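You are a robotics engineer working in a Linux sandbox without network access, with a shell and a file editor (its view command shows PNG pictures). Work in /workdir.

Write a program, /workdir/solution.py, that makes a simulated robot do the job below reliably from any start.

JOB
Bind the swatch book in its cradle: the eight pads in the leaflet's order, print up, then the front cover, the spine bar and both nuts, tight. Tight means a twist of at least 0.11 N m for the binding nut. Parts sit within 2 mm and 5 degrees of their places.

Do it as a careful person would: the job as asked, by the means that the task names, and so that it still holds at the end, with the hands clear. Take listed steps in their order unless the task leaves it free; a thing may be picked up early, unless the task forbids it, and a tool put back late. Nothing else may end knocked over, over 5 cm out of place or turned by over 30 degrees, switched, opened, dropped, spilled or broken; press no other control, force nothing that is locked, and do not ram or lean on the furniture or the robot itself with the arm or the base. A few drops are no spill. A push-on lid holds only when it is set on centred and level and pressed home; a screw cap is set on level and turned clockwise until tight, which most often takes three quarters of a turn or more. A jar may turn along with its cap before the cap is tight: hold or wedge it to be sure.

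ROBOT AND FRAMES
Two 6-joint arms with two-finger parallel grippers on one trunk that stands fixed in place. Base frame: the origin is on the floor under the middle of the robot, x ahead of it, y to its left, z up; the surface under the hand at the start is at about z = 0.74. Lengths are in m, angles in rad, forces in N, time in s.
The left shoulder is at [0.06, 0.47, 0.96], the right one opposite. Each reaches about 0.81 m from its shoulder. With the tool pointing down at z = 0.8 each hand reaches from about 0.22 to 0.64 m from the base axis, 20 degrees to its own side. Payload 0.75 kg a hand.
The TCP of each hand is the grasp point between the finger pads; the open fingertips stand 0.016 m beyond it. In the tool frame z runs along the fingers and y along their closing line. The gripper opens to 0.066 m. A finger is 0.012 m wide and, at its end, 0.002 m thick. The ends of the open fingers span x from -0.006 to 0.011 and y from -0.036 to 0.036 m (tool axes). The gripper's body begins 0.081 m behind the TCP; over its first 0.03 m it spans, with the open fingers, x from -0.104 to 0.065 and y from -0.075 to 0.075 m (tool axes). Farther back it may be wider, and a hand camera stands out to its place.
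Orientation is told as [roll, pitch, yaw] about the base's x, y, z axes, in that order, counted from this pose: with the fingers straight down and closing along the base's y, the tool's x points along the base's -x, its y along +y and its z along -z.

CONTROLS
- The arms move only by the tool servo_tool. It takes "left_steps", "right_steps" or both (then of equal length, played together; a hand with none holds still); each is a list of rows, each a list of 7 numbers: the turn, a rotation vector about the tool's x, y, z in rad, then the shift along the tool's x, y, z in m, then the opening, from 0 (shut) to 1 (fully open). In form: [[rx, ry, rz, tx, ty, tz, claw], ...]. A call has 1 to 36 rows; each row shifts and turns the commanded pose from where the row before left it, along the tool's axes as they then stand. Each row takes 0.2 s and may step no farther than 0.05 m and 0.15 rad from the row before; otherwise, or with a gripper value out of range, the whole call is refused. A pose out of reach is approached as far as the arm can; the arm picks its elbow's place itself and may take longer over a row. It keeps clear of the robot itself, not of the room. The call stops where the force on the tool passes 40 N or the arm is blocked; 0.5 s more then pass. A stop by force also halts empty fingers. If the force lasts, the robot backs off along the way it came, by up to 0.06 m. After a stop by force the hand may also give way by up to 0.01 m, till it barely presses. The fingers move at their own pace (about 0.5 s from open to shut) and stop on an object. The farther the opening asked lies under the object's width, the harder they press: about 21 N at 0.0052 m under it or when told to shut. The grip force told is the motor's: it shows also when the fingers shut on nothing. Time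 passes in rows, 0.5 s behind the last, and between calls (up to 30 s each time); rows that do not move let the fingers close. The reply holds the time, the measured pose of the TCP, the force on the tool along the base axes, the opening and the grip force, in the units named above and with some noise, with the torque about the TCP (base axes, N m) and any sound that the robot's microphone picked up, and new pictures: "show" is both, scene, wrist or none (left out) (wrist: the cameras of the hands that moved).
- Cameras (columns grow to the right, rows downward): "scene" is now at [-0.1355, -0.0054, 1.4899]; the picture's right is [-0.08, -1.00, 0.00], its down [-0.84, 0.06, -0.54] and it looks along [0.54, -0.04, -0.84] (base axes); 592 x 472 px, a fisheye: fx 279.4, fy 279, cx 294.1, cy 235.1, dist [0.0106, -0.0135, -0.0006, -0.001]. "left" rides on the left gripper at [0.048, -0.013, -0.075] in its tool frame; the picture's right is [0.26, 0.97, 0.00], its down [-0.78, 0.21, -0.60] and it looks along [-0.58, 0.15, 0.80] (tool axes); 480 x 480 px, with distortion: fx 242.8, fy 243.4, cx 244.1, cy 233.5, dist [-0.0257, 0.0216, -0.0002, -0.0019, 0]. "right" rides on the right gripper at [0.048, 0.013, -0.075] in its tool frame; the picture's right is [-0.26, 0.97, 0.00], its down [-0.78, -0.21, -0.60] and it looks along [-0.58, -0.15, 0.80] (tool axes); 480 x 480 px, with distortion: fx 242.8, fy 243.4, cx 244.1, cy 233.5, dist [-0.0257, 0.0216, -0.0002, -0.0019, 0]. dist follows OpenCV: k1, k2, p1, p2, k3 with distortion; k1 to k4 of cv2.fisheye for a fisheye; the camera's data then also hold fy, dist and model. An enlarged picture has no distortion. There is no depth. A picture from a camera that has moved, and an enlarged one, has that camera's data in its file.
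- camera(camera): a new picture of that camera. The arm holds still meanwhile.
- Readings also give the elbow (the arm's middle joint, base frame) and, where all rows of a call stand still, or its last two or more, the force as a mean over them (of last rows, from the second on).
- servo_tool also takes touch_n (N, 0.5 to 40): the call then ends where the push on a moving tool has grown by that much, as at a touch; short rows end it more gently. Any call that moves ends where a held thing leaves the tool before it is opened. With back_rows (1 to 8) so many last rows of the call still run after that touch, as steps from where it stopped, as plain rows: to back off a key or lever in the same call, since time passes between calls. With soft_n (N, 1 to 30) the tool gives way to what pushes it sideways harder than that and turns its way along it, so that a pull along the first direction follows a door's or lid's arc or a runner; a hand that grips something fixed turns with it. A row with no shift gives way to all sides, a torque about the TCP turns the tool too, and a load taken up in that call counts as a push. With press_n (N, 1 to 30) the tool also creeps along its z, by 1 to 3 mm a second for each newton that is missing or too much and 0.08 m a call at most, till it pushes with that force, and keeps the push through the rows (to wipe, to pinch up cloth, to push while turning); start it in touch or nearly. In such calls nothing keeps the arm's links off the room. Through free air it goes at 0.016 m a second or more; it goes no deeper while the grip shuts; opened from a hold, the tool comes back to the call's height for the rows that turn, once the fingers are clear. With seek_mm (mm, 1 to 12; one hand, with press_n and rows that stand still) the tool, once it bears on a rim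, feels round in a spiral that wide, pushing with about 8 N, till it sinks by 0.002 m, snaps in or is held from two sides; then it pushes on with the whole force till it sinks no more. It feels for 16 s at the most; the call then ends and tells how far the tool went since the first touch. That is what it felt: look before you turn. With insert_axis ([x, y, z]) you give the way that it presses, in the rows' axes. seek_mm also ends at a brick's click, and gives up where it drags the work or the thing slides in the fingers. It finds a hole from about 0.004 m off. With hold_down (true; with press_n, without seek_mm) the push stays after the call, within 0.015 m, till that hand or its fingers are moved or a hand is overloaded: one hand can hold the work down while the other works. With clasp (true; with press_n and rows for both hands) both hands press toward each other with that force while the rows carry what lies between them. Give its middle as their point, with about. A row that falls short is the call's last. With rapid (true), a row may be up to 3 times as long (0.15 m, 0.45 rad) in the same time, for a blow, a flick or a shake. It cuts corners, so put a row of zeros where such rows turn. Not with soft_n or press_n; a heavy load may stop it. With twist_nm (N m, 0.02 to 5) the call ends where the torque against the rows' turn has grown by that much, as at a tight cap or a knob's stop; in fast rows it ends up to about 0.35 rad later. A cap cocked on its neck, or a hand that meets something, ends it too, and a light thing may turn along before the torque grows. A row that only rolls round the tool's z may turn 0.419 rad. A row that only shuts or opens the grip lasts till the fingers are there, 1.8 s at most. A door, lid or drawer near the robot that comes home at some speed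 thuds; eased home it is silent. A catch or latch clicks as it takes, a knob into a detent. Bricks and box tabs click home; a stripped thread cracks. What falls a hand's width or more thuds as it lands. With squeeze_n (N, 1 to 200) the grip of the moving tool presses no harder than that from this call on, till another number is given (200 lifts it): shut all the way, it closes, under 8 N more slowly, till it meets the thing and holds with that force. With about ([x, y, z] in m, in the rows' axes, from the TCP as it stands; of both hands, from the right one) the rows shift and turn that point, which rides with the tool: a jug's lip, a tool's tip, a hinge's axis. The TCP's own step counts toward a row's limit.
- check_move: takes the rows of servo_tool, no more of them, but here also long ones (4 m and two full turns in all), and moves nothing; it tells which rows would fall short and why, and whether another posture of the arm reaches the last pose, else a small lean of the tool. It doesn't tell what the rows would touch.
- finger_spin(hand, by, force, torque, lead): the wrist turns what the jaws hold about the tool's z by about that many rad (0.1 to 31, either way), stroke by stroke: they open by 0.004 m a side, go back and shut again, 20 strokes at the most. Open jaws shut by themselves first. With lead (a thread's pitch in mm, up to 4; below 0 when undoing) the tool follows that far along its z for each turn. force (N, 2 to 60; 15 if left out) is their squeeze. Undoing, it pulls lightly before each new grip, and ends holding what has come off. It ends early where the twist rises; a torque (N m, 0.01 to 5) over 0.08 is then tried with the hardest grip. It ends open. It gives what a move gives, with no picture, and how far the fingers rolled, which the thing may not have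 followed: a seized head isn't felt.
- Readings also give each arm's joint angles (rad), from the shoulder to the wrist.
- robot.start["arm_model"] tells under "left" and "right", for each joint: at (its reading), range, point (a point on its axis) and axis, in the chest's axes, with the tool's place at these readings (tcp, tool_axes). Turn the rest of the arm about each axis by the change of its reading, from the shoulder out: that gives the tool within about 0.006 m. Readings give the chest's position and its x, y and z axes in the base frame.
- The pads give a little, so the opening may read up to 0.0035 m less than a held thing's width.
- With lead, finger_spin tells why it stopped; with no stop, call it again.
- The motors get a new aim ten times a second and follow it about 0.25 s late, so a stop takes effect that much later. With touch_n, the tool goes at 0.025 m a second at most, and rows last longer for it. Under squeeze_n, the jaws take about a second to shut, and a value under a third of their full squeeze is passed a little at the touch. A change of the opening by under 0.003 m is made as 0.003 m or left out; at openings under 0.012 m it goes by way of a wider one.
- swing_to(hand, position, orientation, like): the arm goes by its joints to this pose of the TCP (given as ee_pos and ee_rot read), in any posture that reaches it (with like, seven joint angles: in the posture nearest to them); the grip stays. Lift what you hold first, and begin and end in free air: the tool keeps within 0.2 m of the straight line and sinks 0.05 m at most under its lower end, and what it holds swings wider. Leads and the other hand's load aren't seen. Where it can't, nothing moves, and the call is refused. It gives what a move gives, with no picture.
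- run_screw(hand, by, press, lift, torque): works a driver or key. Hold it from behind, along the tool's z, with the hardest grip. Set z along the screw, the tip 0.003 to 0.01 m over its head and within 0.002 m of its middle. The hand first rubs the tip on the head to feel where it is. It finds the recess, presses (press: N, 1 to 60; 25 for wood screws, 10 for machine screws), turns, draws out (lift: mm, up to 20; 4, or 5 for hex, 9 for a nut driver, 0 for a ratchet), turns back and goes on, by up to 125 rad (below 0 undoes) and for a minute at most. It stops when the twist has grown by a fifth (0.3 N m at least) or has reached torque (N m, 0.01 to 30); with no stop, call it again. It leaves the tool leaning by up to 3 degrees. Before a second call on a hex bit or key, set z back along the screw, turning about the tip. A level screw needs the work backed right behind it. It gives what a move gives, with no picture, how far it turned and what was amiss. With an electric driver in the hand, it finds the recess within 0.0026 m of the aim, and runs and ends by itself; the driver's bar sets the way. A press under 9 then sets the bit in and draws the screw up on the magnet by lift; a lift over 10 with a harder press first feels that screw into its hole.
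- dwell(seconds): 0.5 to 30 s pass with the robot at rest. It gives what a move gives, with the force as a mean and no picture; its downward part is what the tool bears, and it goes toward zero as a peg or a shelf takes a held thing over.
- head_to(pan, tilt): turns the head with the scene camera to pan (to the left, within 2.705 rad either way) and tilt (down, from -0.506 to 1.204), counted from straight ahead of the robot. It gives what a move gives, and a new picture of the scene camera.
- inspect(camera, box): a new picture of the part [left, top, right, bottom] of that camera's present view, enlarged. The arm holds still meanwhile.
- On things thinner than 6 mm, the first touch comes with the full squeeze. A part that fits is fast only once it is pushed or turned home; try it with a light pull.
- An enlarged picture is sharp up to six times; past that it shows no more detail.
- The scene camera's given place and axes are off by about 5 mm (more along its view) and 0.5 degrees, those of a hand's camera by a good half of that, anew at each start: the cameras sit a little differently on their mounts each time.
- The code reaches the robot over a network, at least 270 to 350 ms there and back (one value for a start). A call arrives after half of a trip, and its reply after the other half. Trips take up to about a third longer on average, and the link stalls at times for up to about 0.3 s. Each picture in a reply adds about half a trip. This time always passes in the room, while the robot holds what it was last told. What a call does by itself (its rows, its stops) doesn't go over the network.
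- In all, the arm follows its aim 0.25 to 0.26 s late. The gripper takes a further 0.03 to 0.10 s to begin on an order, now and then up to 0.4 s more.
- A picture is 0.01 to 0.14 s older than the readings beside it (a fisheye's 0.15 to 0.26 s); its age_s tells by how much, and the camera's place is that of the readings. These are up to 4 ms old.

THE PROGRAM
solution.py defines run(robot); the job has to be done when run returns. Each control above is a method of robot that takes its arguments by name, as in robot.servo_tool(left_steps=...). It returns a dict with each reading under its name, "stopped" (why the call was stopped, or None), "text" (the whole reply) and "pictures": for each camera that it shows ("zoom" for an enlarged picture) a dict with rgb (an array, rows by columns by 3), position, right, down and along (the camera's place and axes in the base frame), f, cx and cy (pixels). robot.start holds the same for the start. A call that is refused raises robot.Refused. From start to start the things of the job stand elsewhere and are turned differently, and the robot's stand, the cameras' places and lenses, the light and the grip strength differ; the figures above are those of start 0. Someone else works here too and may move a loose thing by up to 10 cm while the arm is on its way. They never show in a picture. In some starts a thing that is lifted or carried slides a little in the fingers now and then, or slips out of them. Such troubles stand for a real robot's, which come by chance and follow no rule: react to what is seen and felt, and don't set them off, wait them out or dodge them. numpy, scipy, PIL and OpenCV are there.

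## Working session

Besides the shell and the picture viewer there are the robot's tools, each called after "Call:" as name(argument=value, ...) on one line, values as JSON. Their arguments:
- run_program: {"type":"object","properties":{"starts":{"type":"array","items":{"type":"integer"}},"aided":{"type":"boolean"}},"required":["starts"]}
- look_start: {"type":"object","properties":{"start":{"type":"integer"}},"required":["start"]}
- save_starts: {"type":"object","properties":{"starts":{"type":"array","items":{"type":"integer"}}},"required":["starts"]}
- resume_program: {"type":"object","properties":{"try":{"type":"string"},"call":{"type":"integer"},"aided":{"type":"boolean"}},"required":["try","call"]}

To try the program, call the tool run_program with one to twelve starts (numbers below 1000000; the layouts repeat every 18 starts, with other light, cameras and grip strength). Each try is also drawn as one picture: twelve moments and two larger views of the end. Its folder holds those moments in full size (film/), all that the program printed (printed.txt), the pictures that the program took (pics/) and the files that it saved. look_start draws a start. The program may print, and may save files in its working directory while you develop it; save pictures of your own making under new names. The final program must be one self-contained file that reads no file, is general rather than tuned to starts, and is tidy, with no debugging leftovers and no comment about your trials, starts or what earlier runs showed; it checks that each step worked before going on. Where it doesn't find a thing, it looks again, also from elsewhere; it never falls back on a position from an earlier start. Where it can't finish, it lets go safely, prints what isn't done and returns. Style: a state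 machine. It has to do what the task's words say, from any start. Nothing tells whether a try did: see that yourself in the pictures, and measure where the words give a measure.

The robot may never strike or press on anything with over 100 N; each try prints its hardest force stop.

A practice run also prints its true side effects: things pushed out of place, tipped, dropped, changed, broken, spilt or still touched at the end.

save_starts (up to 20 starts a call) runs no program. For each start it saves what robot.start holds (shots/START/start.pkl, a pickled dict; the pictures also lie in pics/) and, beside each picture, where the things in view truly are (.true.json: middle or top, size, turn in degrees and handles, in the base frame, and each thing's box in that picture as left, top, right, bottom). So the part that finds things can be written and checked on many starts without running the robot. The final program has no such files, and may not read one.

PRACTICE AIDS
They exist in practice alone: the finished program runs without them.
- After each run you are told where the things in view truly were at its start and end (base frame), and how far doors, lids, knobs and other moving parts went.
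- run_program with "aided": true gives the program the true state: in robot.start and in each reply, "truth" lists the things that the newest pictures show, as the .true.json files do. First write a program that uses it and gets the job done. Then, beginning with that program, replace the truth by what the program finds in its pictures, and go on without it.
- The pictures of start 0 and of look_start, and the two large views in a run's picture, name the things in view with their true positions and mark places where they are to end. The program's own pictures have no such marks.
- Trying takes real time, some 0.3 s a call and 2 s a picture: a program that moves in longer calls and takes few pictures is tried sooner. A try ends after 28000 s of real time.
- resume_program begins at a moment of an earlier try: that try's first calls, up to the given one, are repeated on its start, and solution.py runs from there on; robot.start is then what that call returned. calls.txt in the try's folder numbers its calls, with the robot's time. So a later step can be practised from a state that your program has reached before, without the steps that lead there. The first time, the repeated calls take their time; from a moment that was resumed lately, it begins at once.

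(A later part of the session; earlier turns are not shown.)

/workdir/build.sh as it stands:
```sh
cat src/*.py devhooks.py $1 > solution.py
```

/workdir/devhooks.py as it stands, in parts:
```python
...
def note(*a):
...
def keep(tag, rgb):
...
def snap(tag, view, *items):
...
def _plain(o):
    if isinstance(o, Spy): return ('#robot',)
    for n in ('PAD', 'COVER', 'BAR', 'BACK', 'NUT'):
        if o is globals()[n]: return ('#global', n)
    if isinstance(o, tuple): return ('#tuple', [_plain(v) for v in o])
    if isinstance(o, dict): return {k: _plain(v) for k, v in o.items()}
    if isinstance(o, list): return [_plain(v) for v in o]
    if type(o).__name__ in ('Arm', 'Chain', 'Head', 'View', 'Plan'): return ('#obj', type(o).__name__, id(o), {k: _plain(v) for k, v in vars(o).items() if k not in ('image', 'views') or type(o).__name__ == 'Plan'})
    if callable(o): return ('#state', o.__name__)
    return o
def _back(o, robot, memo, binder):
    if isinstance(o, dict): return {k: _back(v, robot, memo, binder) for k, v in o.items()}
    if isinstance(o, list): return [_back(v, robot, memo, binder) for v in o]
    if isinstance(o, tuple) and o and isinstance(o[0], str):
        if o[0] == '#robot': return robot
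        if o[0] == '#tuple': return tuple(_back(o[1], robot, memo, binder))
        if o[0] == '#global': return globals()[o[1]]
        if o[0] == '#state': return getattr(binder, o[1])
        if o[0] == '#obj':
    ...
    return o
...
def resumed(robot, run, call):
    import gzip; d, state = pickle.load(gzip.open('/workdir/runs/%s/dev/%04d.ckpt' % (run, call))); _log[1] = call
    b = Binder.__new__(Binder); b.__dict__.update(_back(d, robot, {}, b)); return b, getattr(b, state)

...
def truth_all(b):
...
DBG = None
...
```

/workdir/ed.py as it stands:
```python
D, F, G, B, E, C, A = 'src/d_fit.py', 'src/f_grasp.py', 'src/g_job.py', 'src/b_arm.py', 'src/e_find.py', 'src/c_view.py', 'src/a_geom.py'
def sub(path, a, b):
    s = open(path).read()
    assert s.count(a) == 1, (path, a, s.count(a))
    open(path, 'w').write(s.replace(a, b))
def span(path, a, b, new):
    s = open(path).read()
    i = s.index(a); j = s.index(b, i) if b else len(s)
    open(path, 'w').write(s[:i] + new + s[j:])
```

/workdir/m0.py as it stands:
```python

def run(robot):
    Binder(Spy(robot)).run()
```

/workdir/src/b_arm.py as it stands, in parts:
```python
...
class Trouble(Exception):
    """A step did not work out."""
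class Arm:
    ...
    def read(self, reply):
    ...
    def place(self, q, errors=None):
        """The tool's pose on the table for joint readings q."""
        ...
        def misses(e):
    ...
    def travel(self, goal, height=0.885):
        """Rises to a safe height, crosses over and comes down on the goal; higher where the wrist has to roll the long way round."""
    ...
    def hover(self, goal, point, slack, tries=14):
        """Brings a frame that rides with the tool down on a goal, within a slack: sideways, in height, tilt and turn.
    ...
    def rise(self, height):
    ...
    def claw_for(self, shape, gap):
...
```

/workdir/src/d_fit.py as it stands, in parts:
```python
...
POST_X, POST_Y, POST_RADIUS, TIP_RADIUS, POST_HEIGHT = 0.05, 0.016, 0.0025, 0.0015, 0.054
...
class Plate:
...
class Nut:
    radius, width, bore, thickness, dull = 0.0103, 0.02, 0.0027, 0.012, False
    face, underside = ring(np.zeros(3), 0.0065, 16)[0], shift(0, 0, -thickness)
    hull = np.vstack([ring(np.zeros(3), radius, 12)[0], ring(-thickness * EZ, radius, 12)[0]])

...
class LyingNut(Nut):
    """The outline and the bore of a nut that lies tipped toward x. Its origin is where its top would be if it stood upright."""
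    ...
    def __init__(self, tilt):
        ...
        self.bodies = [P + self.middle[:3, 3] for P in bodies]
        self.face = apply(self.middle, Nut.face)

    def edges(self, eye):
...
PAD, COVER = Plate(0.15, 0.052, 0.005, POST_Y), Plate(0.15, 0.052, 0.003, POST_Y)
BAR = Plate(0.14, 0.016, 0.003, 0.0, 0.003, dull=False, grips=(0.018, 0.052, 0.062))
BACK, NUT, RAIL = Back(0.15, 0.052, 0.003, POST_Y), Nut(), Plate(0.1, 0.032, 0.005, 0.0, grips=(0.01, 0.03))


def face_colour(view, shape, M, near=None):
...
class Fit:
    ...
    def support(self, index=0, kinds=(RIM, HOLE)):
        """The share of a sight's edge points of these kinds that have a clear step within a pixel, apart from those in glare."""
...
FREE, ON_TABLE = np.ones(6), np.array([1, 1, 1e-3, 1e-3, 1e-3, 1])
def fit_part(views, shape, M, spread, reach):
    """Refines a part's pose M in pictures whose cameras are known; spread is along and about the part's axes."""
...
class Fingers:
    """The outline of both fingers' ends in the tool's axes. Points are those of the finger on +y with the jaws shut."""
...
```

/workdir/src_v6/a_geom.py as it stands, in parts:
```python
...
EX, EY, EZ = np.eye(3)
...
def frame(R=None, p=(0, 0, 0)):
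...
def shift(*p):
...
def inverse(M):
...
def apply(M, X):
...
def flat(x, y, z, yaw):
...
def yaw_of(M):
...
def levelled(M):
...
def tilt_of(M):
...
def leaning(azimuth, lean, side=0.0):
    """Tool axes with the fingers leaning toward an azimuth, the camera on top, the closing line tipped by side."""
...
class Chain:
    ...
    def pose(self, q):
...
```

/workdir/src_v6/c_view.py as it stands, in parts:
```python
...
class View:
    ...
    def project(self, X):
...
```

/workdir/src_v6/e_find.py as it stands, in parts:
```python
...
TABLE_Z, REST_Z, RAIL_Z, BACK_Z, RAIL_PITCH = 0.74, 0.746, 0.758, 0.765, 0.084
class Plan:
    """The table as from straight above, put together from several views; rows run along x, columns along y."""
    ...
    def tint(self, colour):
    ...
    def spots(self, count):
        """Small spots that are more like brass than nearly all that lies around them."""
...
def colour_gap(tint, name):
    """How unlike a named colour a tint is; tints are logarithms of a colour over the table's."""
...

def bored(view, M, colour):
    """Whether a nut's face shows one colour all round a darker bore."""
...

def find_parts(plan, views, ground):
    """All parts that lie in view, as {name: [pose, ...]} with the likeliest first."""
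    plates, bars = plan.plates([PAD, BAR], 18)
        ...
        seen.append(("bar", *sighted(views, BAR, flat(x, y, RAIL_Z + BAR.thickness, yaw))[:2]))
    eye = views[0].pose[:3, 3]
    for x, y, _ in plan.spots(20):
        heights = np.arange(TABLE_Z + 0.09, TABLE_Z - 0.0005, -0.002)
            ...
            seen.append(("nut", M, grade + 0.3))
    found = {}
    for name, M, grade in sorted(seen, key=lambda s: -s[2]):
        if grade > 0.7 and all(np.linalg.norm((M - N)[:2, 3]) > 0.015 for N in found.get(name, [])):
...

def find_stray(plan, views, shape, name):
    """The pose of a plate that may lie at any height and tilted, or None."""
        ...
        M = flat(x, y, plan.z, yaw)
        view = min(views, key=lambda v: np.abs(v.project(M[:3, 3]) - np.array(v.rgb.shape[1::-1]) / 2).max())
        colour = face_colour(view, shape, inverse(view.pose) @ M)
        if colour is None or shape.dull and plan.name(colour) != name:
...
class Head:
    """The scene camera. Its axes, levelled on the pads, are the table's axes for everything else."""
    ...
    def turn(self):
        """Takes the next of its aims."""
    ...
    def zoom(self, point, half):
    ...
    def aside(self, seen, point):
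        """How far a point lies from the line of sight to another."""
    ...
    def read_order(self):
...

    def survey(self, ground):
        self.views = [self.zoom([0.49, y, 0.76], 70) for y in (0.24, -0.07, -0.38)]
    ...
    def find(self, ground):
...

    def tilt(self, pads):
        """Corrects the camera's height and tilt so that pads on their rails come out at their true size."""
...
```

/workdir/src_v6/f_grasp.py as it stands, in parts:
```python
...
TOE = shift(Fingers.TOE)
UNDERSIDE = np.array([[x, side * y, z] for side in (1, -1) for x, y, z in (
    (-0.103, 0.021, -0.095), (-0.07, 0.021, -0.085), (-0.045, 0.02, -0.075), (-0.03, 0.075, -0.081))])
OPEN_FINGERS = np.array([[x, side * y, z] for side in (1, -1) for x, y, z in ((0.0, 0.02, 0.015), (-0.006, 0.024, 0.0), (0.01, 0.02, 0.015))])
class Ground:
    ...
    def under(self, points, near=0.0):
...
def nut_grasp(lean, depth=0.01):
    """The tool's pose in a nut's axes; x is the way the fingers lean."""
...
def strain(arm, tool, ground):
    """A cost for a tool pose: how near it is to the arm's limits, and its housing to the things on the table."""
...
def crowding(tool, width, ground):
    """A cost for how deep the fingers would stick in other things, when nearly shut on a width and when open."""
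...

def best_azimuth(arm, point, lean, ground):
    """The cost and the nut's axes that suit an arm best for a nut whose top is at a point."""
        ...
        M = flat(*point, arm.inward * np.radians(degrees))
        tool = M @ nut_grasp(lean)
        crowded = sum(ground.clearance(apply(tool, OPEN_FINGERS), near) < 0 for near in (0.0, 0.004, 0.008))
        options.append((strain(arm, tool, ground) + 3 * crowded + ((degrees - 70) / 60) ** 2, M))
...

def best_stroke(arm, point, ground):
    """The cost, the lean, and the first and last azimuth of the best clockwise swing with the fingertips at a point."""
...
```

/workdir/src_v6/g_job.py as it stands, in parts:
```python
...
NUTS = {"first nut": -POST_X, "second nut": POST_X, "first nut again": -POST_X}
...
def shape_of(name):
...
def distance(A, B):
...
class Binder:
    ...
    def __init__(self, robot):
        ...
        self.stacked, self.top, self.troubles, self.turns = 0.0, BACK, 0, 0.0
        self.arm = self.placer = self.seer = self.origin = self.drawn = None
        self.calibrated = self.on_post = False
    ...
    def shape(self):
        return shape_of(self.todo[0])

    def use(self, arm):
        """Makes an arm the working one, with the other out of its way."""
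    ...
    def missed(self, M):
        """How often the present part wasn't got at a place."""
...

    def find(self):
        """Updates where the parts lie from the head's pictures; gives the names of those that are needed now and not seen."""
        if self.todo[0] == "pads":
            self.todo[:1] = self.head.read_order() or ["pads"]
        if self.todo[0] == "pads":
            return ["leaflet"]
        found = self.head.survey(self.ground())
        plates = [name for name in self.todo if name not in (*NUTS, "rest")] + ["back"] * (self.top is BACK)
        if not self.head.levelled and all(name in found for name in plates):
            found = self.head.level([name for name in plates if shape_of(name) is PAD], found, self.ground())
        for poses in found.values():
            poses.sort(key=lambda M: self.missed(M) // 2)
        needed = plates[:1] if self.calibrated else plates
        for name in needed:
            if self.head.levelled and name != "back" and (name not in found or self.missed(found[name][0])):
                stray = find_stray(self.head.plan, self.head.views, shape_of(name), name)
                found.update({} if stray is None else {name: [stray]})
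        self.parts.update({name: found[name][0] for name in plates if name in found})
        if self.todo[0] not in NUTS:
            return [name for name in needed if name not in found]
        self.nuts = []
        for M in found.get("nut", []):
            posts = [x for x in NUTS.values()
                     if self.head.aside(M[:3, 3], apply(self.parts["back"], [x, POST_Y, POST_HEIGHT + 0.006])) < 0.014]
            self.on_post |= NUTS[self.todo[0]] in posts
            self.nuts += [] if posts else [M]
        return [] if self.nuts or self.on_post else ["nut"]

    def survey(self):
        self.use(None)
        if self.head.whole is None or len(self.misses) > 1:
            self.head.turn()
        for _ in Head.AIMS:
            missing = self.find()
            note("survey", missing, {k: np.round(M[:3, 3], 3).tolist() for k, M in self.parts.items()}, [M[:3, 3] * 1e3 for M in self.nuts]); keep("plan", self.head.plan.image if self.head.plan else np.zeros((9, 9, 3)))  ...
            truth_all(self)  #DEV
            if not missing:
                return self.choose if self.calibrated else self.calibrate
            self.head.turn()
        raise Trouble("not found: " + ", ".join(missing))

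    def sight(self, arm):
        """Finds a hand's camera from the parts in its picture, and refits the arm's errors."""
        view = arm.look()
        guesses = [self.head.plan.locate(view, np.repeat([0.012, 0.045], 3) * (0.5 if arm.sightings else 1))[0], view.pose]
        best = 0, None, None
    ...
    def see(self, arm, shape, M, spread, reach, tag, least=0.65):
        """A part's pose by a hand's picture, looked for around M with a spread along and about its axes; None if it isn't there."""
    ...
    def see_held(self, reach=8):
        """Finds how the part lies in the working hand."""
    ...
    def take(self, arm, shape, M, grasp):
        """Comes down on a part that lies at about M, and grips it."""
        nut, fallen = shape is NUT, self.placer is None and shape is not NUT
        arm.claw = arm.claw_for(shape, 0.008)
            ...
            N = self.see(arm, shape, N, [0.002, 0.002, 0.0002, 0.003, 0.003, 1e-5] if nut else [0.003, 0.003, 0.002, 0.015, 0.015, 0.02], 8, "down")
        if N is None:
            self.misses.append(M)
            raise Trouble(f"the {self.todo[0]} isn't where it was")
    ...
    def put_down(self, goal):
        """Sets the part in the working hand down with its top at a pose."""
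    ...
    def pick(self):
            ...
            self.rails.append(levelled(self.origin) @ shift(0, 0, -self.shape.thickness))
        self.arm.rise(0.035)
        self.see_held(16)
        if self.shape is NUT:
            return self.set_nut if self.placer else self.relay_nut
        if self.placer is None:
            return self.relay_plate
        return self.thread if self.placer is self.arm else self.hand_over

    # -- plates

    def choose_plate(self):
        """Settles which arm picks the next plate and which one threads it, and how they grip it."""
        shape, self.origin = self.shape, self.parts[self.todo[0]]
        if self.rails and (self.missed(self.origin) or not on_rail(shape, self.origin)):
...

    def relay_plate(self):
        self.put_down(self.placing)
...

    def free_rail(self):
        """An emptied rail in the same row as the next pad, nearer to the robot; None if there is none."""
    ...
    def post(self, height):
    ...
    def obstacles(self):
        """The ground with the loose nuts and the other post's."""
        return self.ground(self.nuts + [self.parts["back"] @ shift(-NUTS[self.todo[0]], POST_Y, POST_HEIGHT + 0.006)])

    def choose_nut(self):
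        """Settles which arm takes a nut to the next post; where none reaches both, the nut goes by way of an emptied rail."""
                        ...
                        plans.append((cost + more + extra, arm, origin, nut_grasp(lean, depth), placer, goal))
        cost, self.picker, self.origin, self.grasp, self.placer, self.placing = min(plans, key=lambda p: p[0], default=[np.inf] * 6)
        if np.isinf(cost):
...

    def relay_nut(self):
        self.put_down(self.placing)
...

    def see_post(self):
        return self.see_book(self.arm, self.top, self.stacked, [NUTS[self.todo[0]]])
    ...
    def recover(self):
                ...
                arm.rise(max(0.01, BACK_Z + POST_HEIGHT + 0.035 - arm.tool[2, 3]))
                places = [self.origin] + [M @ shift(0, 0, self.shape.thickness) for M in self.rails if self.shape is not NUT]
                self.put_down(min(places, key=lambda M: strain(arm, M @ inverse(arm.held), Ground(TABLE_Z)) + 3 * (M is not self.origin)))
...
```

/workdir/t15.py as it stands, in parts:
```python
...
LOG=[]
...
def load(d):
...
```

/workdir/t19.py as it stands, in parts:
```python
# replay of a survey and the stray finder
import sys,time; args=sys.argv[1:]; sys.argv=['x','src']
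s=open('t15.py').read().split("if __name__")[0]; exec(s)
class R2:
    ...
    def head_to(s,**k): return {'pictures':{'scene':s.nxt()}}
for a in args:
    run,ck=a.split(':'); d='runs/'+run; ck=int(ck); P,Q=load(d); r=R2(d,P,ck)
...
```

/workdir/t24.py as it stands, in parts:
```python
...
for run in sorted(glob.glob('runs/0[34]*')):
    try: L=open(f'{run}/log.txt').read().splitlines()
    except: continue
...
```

```bash
cd /workdir && cat > e31.py <<'EOF'
from ed import *
# shapes
sub(D,"    radius, width, bore, thickness, dull = 0.0103, 0.02, 0.0027, 0.012, False\n","    radius, width, bore, thickness, dull, swivel = 0.0103, 0.02, 0.0027, 0.012, False, 1e-5\n")
sub(D,"        self.face = apply(self.middle, Nut.face)\n","        self.swivel = 0.2 if np.sin(tilt) > 0.1 else Nut.swivel\n")
sub(D,"Plate(0.1, 0.032, 0.005, 0.0, grips=(0.01, 0.03))\n","Plate(0.1, 0.032, 0.005, 0.0, grips=(0.01, 0.03))\nLYING_NUTS = [LyingNut(tilt) for tilt in np.radians([0, 47, 90, 180])]\n")
# finding
span(E,"def bored(view, M, colour):","def find_parts(",'''def nearest_view(views, point):
    return min(views, key=lambda v: np.abs(v.project(point) - np.array(v.rgb.shape[1::-1]) / 2).max())


''')
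sub(E,'''def find_parts(plan, views, ground):
    """All parts that lie in view,''','''def find_plates(plan, views):
    """All plates that lie level in view,''')
span(E,"    eye = views[0].pose[:3, 3]\n    for x, y, _ in plan.spots(20):","    found = {}\n","")
sub(E,"def find_stray(",'''def find_nuts(plan, views, ground):
    """The nuts in view, each as its way of lying and its pose, with the likeliest first."""
    eye, found = views[0].pose[:3, 3], []
    heights = np.arange(TABLE_Z + 0.09, TABLE_Z - 0.0005, -0.002)
    for x, y, _ in plan.spots(20):
        centres = eye + np.outer((eye[2] - heights - 0.007) / (eye[2] - plan.z), [x, y, plan.z] - eye)
        k = np.argmax(ground.under(centres) > heights - 0.001)
        view, best = nearest_view(views, centres[k]), (0.0,)
        for shape in LYING_NUTS:
            for yaw in np.arange(0, 2 * np.pi, np.pi / 6) if shape.swivel > 0.1 else [0.0]:
                M = flat(*centres[k, :2], ground.under(centres[k:k + 1])[0] + NUT.thickness, yaw)
                M, fit = fit_part([view], shape, M, ON_TABLE * [0.004, 0.004, 1, 1, 1, shape.swivel], 5)
                best = max(best, (fit.support() - 0.04 * (shape.tilt > 0), shape, levelled(M)), key=lambda b: b[0])
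        if best[0] > 0.7:
            colours = view.colours(view.project(apply(best[2] @ best[1].middle, 1.15 * NUT.face)))
            gaps = np.sort(colour_gap(plan.tint(colours), "brass"))
            note("  nut?", best[0], np.degrees(best[1].tilt), best[2][:3, 3] * 1e3, np.degrees(yaw_of(best[2])), gaps[[4, 8, 12]]); snap("nut", view, best[1:]) if DBG else None  #DEV
            found += [best] * int(gaps[8] < 0.6)
    return [nut[1:] for nut in sorted(found, key=lambda n: -n[0])]


def find_stray(''')
sub(E,"view = min(views, key=lambda v: np.abs(v.project(M[:3, 3]) - np.array(v.rgb.shape[1::-1]) / 2).max())\n","view = nearest_view(views, M[:3, 3])\n")
span(E,"    def survey(self, ground):","    def tilt(self, pads):",'''    def survey(self):
        self.views = [self.zoom([0.49, y, 0.76], 70) for y in (0.24, -0.07, -0.38)]
        self.draw()

    def draw(self):
        self.plan = Plan(self.views, 0.762, (0.22, -0.6), (0.82, 0.5), 0.002)

    def level(self, names, found):
        """Levels the camera on the named pads, and finds the plates anew."""
        for _ in range(2):
            self.tilt([found[name][0] for name in names if name in found])
            self.draw()
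            found = find_plates(self.plan, self.views)
        self.levelled = True
        return found

''')
# grasps
sub(F,"(-0.045, 0.02, -0.075), (-0.03, 0.075, -0.081))])","(-0.045, 0.02, -0.075), (-0.03, 0.075, -0.081), (0.066, 0.03, -0.06))])")
sub(F,'''def best_azimuth(arm, point, lean, ground):''','''def best_azimuth(arm, point, grasp, ground):''')
sub(F,"tool = M @ nut_grasp(lean)\n","tool = M @ grasp\n")
sub(F,"def best_stroke(",'''def righting_grasp(arm, shape, M, place, ground):
    """The cost, the axes, the grasp and the goal that suit an arm best to turn a tipped nut toward upright on its way to a place.

    The hand takes it leaning backward and puts it down leaning forward."""
    best = np.inf, M, None, None
    for lean, after in product(np.radians([-35, -25, -15, -5]), np.radians([38, 45])):
        left = shape.tilt + lean - after
        if -0.1 < left < 1.8:
            grasp = frame(leaning(0, lean), shape.middle[:3, 3] - 0.0036 * EZ) @ shift(-Fingers.TOP)
            turned = LyingNut(left).middle @ inverse(shape.middle)
            cost, goal = best_azimuth(arm, place, turned @ grasp, ground)
            for spin in (0.0, 0.2, -0.2) if shape.swivel > 0.1 else np.arange(0, 2 * np.pi, 0.3):
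                N = M @ flat(0, 0, 0, spin)
                total = cost + 5 * abs(left) + shape.swivel * 50 * abs(spin) + strain(arm, N @ grasp, ground) + crowding(N @ grasp, NUT.width, ground)
                best = min(best, (total, N, grasp, goal @ turned), key=lambda b: b[0])
    return best


def best_stroke(''')
# job
sub(G,"self.arm = self.placer = self.seer = self.origin = self.drawn = None","self.arm = self.placer = self.seer = self.origin = self.drawn = self.tipped = None")
sub(G,"        return shape_of(self.todo[0])\n","        return self.tipped or shape_of(self.todo[0])\n")
span(G,"    def find(self):","    def sight(self, arm):",'''    def find(self):
        """Updates where the parts lie from the head's pictures; gives the names of those that are needed now and not seen."""
        if self.todo[0] == "pads":
            self.todo[:1] = self.head.read_order() or ["pads"]
        if self.todo[0] == "pads":
            return ["leaflet"]
        self.head.survey()
        return self.update_nuts() if self.todo[0] in NUTS else self.update_plates()

    def update_plates(self):
        found = find_plates(self.head.plan, self.head.views)
        plates = [name for name in self.todo if name not in (*NUTS, "rest")] + ["back"] * (self.top is BACK)
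        if not self.head.levelled and all(name in found for name in plates):
            found = self.head.level([name for name in plates if shape_of(name) is PAD], found)
        for poses in found.values():
            poses.sort(key=lambda M: self.missed(M) // 2)
        needed = plates[:1] if self.calibrated else plates
        for name in needed:
            if self.head.levelled and name != "back" and (name not in found or self.missed(found[name][0])):
                stray = find_stray(self.head.plan, self.head.views, shape_of(name), name)
                found.update({} if stray is None else {name: [stray]})
        self.parts.update({name: found[name][0] for name in plates if name in found})
        return [name for name in needed if name not in found]

    def update_nuts(self):
        self.nuts = []
        for shape, M in find_nuts(self.head.plan, self.head.views, self.ground()):
            posts = [x for x in NUTS.values()
                     if self.head.aside(M[:3, 3], apply(self.parts["back"], [x, POST_Y, POST_HEIGHT + 0.006])) < 0.014]
            self.on_post |= NUTS[self.todo[0]] in posts
            self.nuts += [] if posts else [(shape, M)]
        return [] if self.nuts or self.on_post else ["nut"]

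    def survey(self):
        self.use(None)
        self.tipped = None
        if self.head.whole is None or len(self.misses) > 1:
            self.head.turn()
        for _ in Head.AIMS:
            missing = self.find()
            note("survey", missing, {k: np.round(M[:3, 3], 3).tolist() for k, M in self.parts.items()}, [(s.tilt, M[:3, 3] * 1e3) for s, M in self.nuts]); keep("plan", self.head.plan.image if self.head.plan else np.zeros((9, 9, 3)))  #DEV
            truth_all(self)  #DEV
            if not missing:
                return self.choose if self.calibrated else self.calibrate
            self.head.turn()
        raise Trouble("not found: " + ", ".join(missing))

''')
span(G,"        nut, fallen = shape is NUT,","        if N is None:\n            self.misses.append(M)",'''        nut = isinstance(shape, Nut)
        fallen = self.placer is None and not nut
        if nut:
            far, near = ([side, side, 0.0002, 0.003, 0.003, shape.swivel] for side in (0.005, 0.002))
        else:
            far = [0.006, 0.006, 0.005, 0.08, 0.04, 0.04] if fallen else [0.005, 0.005, 0.003, 0.015, 0.015, 0.04]
            near = [0.003, 0.003, 0.002, 0.015, 0.015, 0.02]
        arm.claw = arm.claw_for(shape, 0.008)
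        arm.travel(shift(0, 0, 0.027) @ M @ grasp)
        N = self.see(arm, shape, M, far, 16, "above")
        if N is not None:
            arm.hover(shift(0, 0, 0.011 if nut else 0.009) @ N @ grasp @ TOE, TOE, (0.0015, 0.003, 0.02, 0.05) if nut else (0.002, 0.004, 0.025, 0.02))
            N = self.see(arm, shape, N, near, 8, "down")
''')
sub(G,'''        self.arm.rise(0.035)
        self.see_held(16)
        if self.shape is NUT:
            return self.set_nut if self.placer else self.relay_nut
        if self.placer is None:
            return self.relay_plate
        return self.thread if self.placer is self.arm else self.hand_over
''','''        self.arm.rise(0.035)
        if not self.tipped:
            self.see_held(16)
        if self.placer is None:
            return self.relay
        return self.set_nut if self.shape is NUT else self.thread if self.placer is self.arm else self.hand_over

    def relay(self):
        """Puts the part on an emptied rail, to take it anew from there."""
        self.put_down(self.placing)
        self.misses, self.troubles = [], self.troubles + 1
        return self.survey if self.troubles < self.TRIES else self.give_up
''')
span(G,"    def relay_plate(self):","    def free_rail(self):","")
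span(G,"    def relay_nut(self):","    def see_post(self):",'''    def choose_tipped(self):
        """Settles how a nut that has tipped over is turned toward upright."""
        plans = [(*righting_grasp(arm, self.tipped, self.origin, self.middle_rail(), self.obstacles()), arm) for arm in self.arms]
        cost, self.origin, self.grasp, self.placing, self.picker = min(plans, key=lambda p: p[0])
        self.placer = None
        if np.isinf(cost):
            self.misses += [self.origin] * 2
            raise Trouble("the nut has fallen out of reach")
        note("tipped plan", cost, self.picker.hand, np.degrees([self.tipped.tilt, np.arcsin(self.grasp[0, 2]), yaw_of(self.origin), tilt_of(self.placing)]))  #DEV
        return self.pick

''')
sub(G,"return self.ground(self.nuts + [","return self.ground([M for _, M in self.nuts] + [")
span(G,"    def choose_nut(self):","        cost, self.picker, self.origin, self.grasp, self.placer, self.placing = min(plans, key=lambda p: p[0], default",'''    def middle_rail(self):
        """Where a nut's top is when it stands on the emptied rail that both arms reach best."""
        return min((M[:3, 3] for M in self.rails), key=lambda p: np.hypot(p[0] - 0.35, p[1])) + NUT.thickness * EZ

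    def choose_nut(self):
        """Settles which arm takes a nut to the next post; where none reaches both, the nut goes by way of an emptied rail."""
        if not self.nuts:
            return self.survey
        self.nuts.sort(key=lambda n: (self.missed(n[1]) // 2, n[0].tilt > 0))
        shape, nut = self.nuts.pop(0)
        if shape.tilt:
            self.tipped, self.origin = shape, nut
            return self.choose_tipped
        ground, rail, plans = self.obstacles(), self.middle_rail(), []
        depth = 0.01 if nut[2, 3] < RAIL_Z else 0.0075
        for arm in self.arms:
            for lean in np.radians([25, 33, 38, 42, 45]):
                cost, origin = best_azimuth(arm, nut[:3, 3], nut_grasp(lean), ground)
                cost += ((lean - 0.58) / 0.2) ** 2
                for placer, point, extra in ((arm, self.post(POST_HEIGHT + 0.009), 0), (None, rail, 12)):
                    if np.isfinite(cost) and (placer or distance(nut, shift(rail)) > 0.02):
                        more, goal = best_azimuth(arm, point, nut_grasp(lean), ground)
                        plans.append((cost + more + extra, arm, origin, nut_grasp(lean, depth), placer, goal))
''')
sub(G,"for M in self.rails if self.shape is not NUT]","for M in self.rails if self.todo[0] not in NUTS]")
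EOF
PYTHONPATH=. python3 e31.py; sed -i 's/b.__dict__.update(_back(d, robot, {}, b)); return b, getattr(b, state)/b.__dict__.update(_back(d, robot, {}, b)); b.__dict__.setdefault("tipped", None); b.nuts = [n if isinstance(n, tuple) else (LYING_NUTS[0], n) for n in b.nuts]; return b, getattr(b, {"relay_nut": "relay", "relay_plate": "relay"}.get(state, state))/' devhooks.py
python3 - <<'EOF'
s=open('devhooks.py').read()
s=s.replace("    if isinstance(o, tuple): return ('#tuple'","    if isinstance(o, LyingNut): return ('#lying', o.tilt)\n    if isinstance(o, tuple): return ('#tuple'")
s=s.replace("        if o[0] == '#global'","        if o[0] == '#lying': return LyingNut(o[1])\n        if o[0] == '#global'")
open('devhooks.py','w').write(s)
EOF
sh build.sh m0.py; cat > t27.py <<'EOF'
# replay of all nut surveys
import sys,time; args=sys.argv[1:]; sys.argv=['x','src']
exec(open('t19.py').read().split("for a in args")[0].split("sys.argv=['x','src']")[1])
from multiprocessing import Pool
def one(d):
    out=[]
    try: P,Q=load(d)
    except Exception as e: return [d+' '+str(e)]
    L=open(d+'/log.txt').read().splitlines()
    for k,l in enumerate(L):
        if '== survey' in l and 'nut' in l:
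            ck=int(l.split()[0]); r=R2(d,P,ck); b,_=resumed(r,d[5:],ck); b.head.whole.rgb=np.zeros((472,592,3))
            old=next(x for x in L[k+1:] if 'survey [' in x)
            if len(b.misses)>1: b.head.turn()
            LOG.clear(); t=time.time(); b.on_post=False; b.find()
            old=re.findall(r'array\(\[(.*?)\]',old)
            out.append('%s %d %s old %s post %s %.1fs'%(d[5:],ck,b.todo[0],[[round(float(x)) for x in o.split(',')[:2]] for o in old],b.on_post,time.time()-t))
            for a in LOG: out.append('      %.2f %3d %s gaps %s'%(a[1],a[2],np.round(a[3]),a[5]))
    return out
with Pool(8) as p:
    for o in p.map(one,args): print('\n'.join(o))
EOF
nproc; python3 t27.py runs/048_* | cut -c1-150
```

```text
2
048_start100 340 first nut old [[439, -289], [439, -330]] post False 6.2s
      0.97   0 [ 439. -289.  752.] gaps [0.05 0.06 0.08]
      0.97   0 [ 439. -330.  752.] gaps [0.09 0.09 0.11]
      0.81  90 [505.  27. 819.] gaps [0.38 0.43 0.46]
      0.80  90 [514.  55. 819.] gaps [0.42 0.47 0.7 ]
      0.79  90 [513.  26. 818.] gaps [0.35 0.42 0.48]
048_start101 412 first nut old [[582, -447], [691, -388]] post False 8.7s
      0.98   0 [ 582. -447.  752.] gaps [0.12 0.16 0.17]
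      0.98   0 [ 691. -387.  752.] gaps [0.13 0.19 0.22]
      0.73  47 [612. -88. 822.] gaps [0.43 0.76 0.79]
      0.84  90 [606. -74. 821.] gaps [0.36 0.43 0.72]
      0.91  47 [612. -54. 822.] gaps [0.29 0.4  0.43]
      0.84  47 [613. -50. 821.] gaps [0.29 0.31 0.41]
      0.87  90 [615. -77. 821.] gaps [0.34 0.4  0.55]
      0.77  90 [451. 506. 752.] gaps [0.26 0.27 0.28]
      0.75  47 [490. 510. 752.] gaps [0.19 0.2  0.2 ]
048_start101 1152 first nut again old [] post True 3.7s
      0.97   0 [ 648. -113.  823.] gaps [0.1  0.12 0.26]
      1.00   0 [649. -13. 823.] gaps [0.11 0.13 0.23]
      0.72  47 [612. -37. 786.] gaps [0.35 0.48 0.73]
      0.87  47 [612. -75. 823.] gaps [0.31 0.37 0.4 ]
      0.91  47 [612. -49. 824.] gaps [0.25 0.35 0.4 ]
      0.75  47 [450. 504. 752.] gaps [0.27 0.28 0.28]
048_start90 368 first nut old [[484, -479], [444, -432]] post False 5.9s
      1.00   0 [ 484. -479.  752.] gaps [0.1  0.16 0.17]
      1.00   0 [ 444. -432.  752.] gaps [0.08 0.11 0.12]
      0.76  90 [494. -92. 820.] gaps [0.39 0.42 0.67]
      0.79  90 [ 503. -119.  820.] gaps [0.36 0.42 0.46]
      0.87  90 [503. -90. 820.] gaps [0.36 0.4  0.73]
048_start91 347 first nut old [[589, -342], [457, -327]] post False 7.4s
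      0.95   0 [ 457. -327.  752.] gaps [0.04 0.05 0.06]
      0.97   0 [ 589. -341.  752.] gaps [0.07 0.1  0.13]
      0.78  47 [503.  37. 819.] gaps [0.42 0.46 0.71]
      0.87  90 [503.  51. 819.] gaps [0.32 0.35 0.7 ]
      0.71  90 [513.  54. 819.] gaps [0.34 0.43 0.7 ]
      0.80  90 [514.  24. 819.] gaps [0.33 0.39 0.75]
048_start92 373 first nut old [[577, -329], [478, -302]] post False 5.4s
      0.97   0 [ 478. -302.  752.] gaps [0.04 0.05 0.06]
      0.98   0 [ 577. -328.  752.] gaps [0.07 0.11 0.15]
      0.84  47 [538.  55. 820.] gaps [0.4  0.46 0.72]
      0.81  47 [538.  73. 820.] gaps [0.43 0.48 0.74]
      0.79  47 [535.  32. 820.] gaps [0.41 0.43 0.45]
      0.85  90 [548.  68. 820.] gaps [0.43 0.44 0.72]
      0.85  90 [548.  38. 820.] gaps [0.39 0.43 0.54]
048_start93 386 first nut old [[643, -266], [524, -273]] post False 6.5s
      1.00   0 [ 524. -273.  752.] gaps [0.04 0.04 0.06]
      0.98   0 [ 643. -266.  752.] gaps [0.05 0.07 0.08]
      0.75  47 [584.  94. 819.] gaps [0.46 0.49 0.73]
      0.87  90 [585.  65. 819.] gaps [0.39 0.41 0.69]
      0.85  47 [592.  93. 819.] gaps [0.36 0.43 0.48]
      0.82  90 [594.  69. 819.] gaps [0.37 0.44 0.67]
048_start93 395 first nut old [[586, -259], [524, -273]] post False 3.2s
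      1.00   0 [ 587. -259.  752.] gaps [0.04 0.05 0.07]
      0.97   0 [ 524. -273.  752.] gaps [0.04 0.04 0.06]
      0.80  90 [584.  95. 819.] gaps [0.45 0.47 0.71]
      0.81  47 [583.  77. 819.] gaps [0.46 0.49 0.72]
      0.85  47 [592.  93. 819.] gaps [0.37 0.43 0.47]
      0.82  90 [594.  66. 819.] gaps [0.39 0.5  0.55]
048_start94 374 first nut old [[547, -407], [403, -407]] post False 9.5s
      1.00   0 [ 547. -407.  752.] gaps [0.11 0.18 0.2 ]
      1.00   0 [ 404. -407.  752.] gaps [0.1  0.11 0.12]
      0.89  90 [541. -42. 821.] gaps [0.36 0.44 0.68]
      0.82  90 [541. -68. 821.] gaps [0.4  0.42 0.66]
      0.77  90 [395. 510. 752.] gaps [0.15 0.2  0.27]
      0.79  47 [551. -43. 821.] gaps [0.4  0.46 0.76]
      0.77  90 [550. -69. 821.] gaps [0.39 0.42 0.56]
      0.74  90 [602. 498. 752.] gaps [0.2  0.21 0.22]
      0.71  47 [646. 495. 752.] gaps [0.2  0.22 0.24]
048_start94 698 second nut old [[405, -409]] post False 3.9s
      1.00   0 [ 405. -409.  752.] gaps [0.1  0.11 0.13]
      0.98   0 [585.  -4. 820.] gaps [0.1  0.1  0.29]
      0.81  90 [542. -45. 820.] gaps [0.37 0.43 0.7 ]
      0.73  90 [395. 510. 752.] gaps [0.15 0.21 0.27]
      0.82  90 [541. -69. 820.] gaps [0.28 0.44 0.74]
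      0.82  90 [552. -39. 820.] gaps [0.36 0.42 0.72]
      0.74   0 [561. 507. 752.] gaps [0.22 0.24 0.32]
      0.77  47 [552. -67. 820.] gaps [0.35 0.41 0.72]
      0.74  90 [605. 500. 752.] gaps [0.19 0.21 0.22]
048_start95 370 first nut old [[409, -383], [472, -358]] post False 7.3s
      0.98   0 [ 472. -358.  752.] gaps [0.07 0.09 0.1 ]
      0.95   0 [ 409. -383.  752.] gaps [0.05 0.06 0.07]
      0.74  47 [477. 500. 752.] gaps [0.3  0.32 0.33]
      0.79  47 [537. -34. 820.] gaps [0.42 0.44 0.49]
      0.87  47 [540.  -4. 821.] gaps [0.4  0.46 0.73]
      0.80  90 [550. -29. 820.] gaps [0.39 0.43 0.59]
      0.83  90 [550.  -2. 820.] gaps [0.38 0.49 0.65]
048_start96 363 first nut old [[597, -445], [500, -438]] post False 4.9s
      1.00   0 [ 500. -438.  752.] gaps [0.1  0.12 0.14]
      1.00   0 [ 597. -445.  752.] gaps [0.12 0.17 0.18]
      0.78  90 [ 548. -115.  820.] gaps [0.43 0.47 0.66]
      0.76  90 [ 557. -116.  820.] gaps [0.37 0.47 0.54]
      0.91  90 [557. -87. 820.] gaps [0.42 0.46 0.7 ]
048_start97 363 first nut old [[602, -437], [362, -367]] post False 6.6s
      1.00   0 [ 601. -437.  752.] gaps [0.11 0.18 0.2 ]
      0.97   0 [ 362. -367.  752.] gaps [0.03 0.04 0.06]
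      0.79  47 [531. -39. 822.] gaps [0.43 0.47 0.57]
      0.87  47 [531. -63. 821.] gaps [0.34 0.46 0.74]
      0.90  47 [377. 507. 752.] gaps [0.21 0.22 0.24]
      0.82  47 [542. -72. 821.] gaps [0.36 0.45 0.65]
      0.81  47 [540. -45. 821.] gaps [0.33 0.42 0.45]
048_start97 1026 first nut again old [] post True 2.4s
      1.00   0 [575.  -8. 822.] gaps [0.12 0.13 0.36]
      1.00   0 [ 575. -109.  822.] gaps [0.08 0.1  0.23]
      0.77  47 [530. -74. 822.] gaps [0.39 0.44 0.48]
      0.81  90 [532. -43. 822.] gaps [0.31 0.43 0.68]
      0.87  47 [375. 508. 752.] gaps [0.22 0.22 0.23]
      0.87  90 [541. -44. 822.] gaps [0.28 0.34 0.62]
      0.82  90 [542. -71. 822.] gaps [0.32 0.45 0.57]
      0.72  47 [593. 497. 752.] gaps [0.2  0.24 0.24]
      0.70  47 [421. 507. 752.] gaps [0.59 0.6  0.63]
048_start98 353 first nut old [[507, -375], [428, -392]] post False 5.4s
      1.00   0 [ 428. -392.  752.] gaps [0.05 0.07 0.08]
      1.00   0 [ 507. -375.  752.] gaps [0.06 0.07 0.08]
      0.79  90 [491.  -3. 820.] gaps [0.39 0.43 0.74]
      0.73  47 [415. 511. 752.] gaps [0.3  0.3  0.32]
      0.75  90 [505.  -0. 820.] gaps [0.41 0.47 0.77]
      0.80  90 [502. -29. 820.] gaps [0.32 0.37 0.71]
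048_start99 364 first nut old [[514, -367], [399, -328]] post False 5.4s
      1.00   0 [ 515. -366.  752.] gaps [0.07 0.09 0.1 ]
      1.00   0 [ 399. -328.  752.] gaps [0.03 0.04 0.05]
      0.82  47 [507.  -1. 819.] gaps [0.38 0.44 0.73]
      0.82  90 [517.   9. 819.] gaps [0.42 0.45 0.74]
      0.82  90 [517. -20. 819.] gaps [0.34 0.42 0.61]
```

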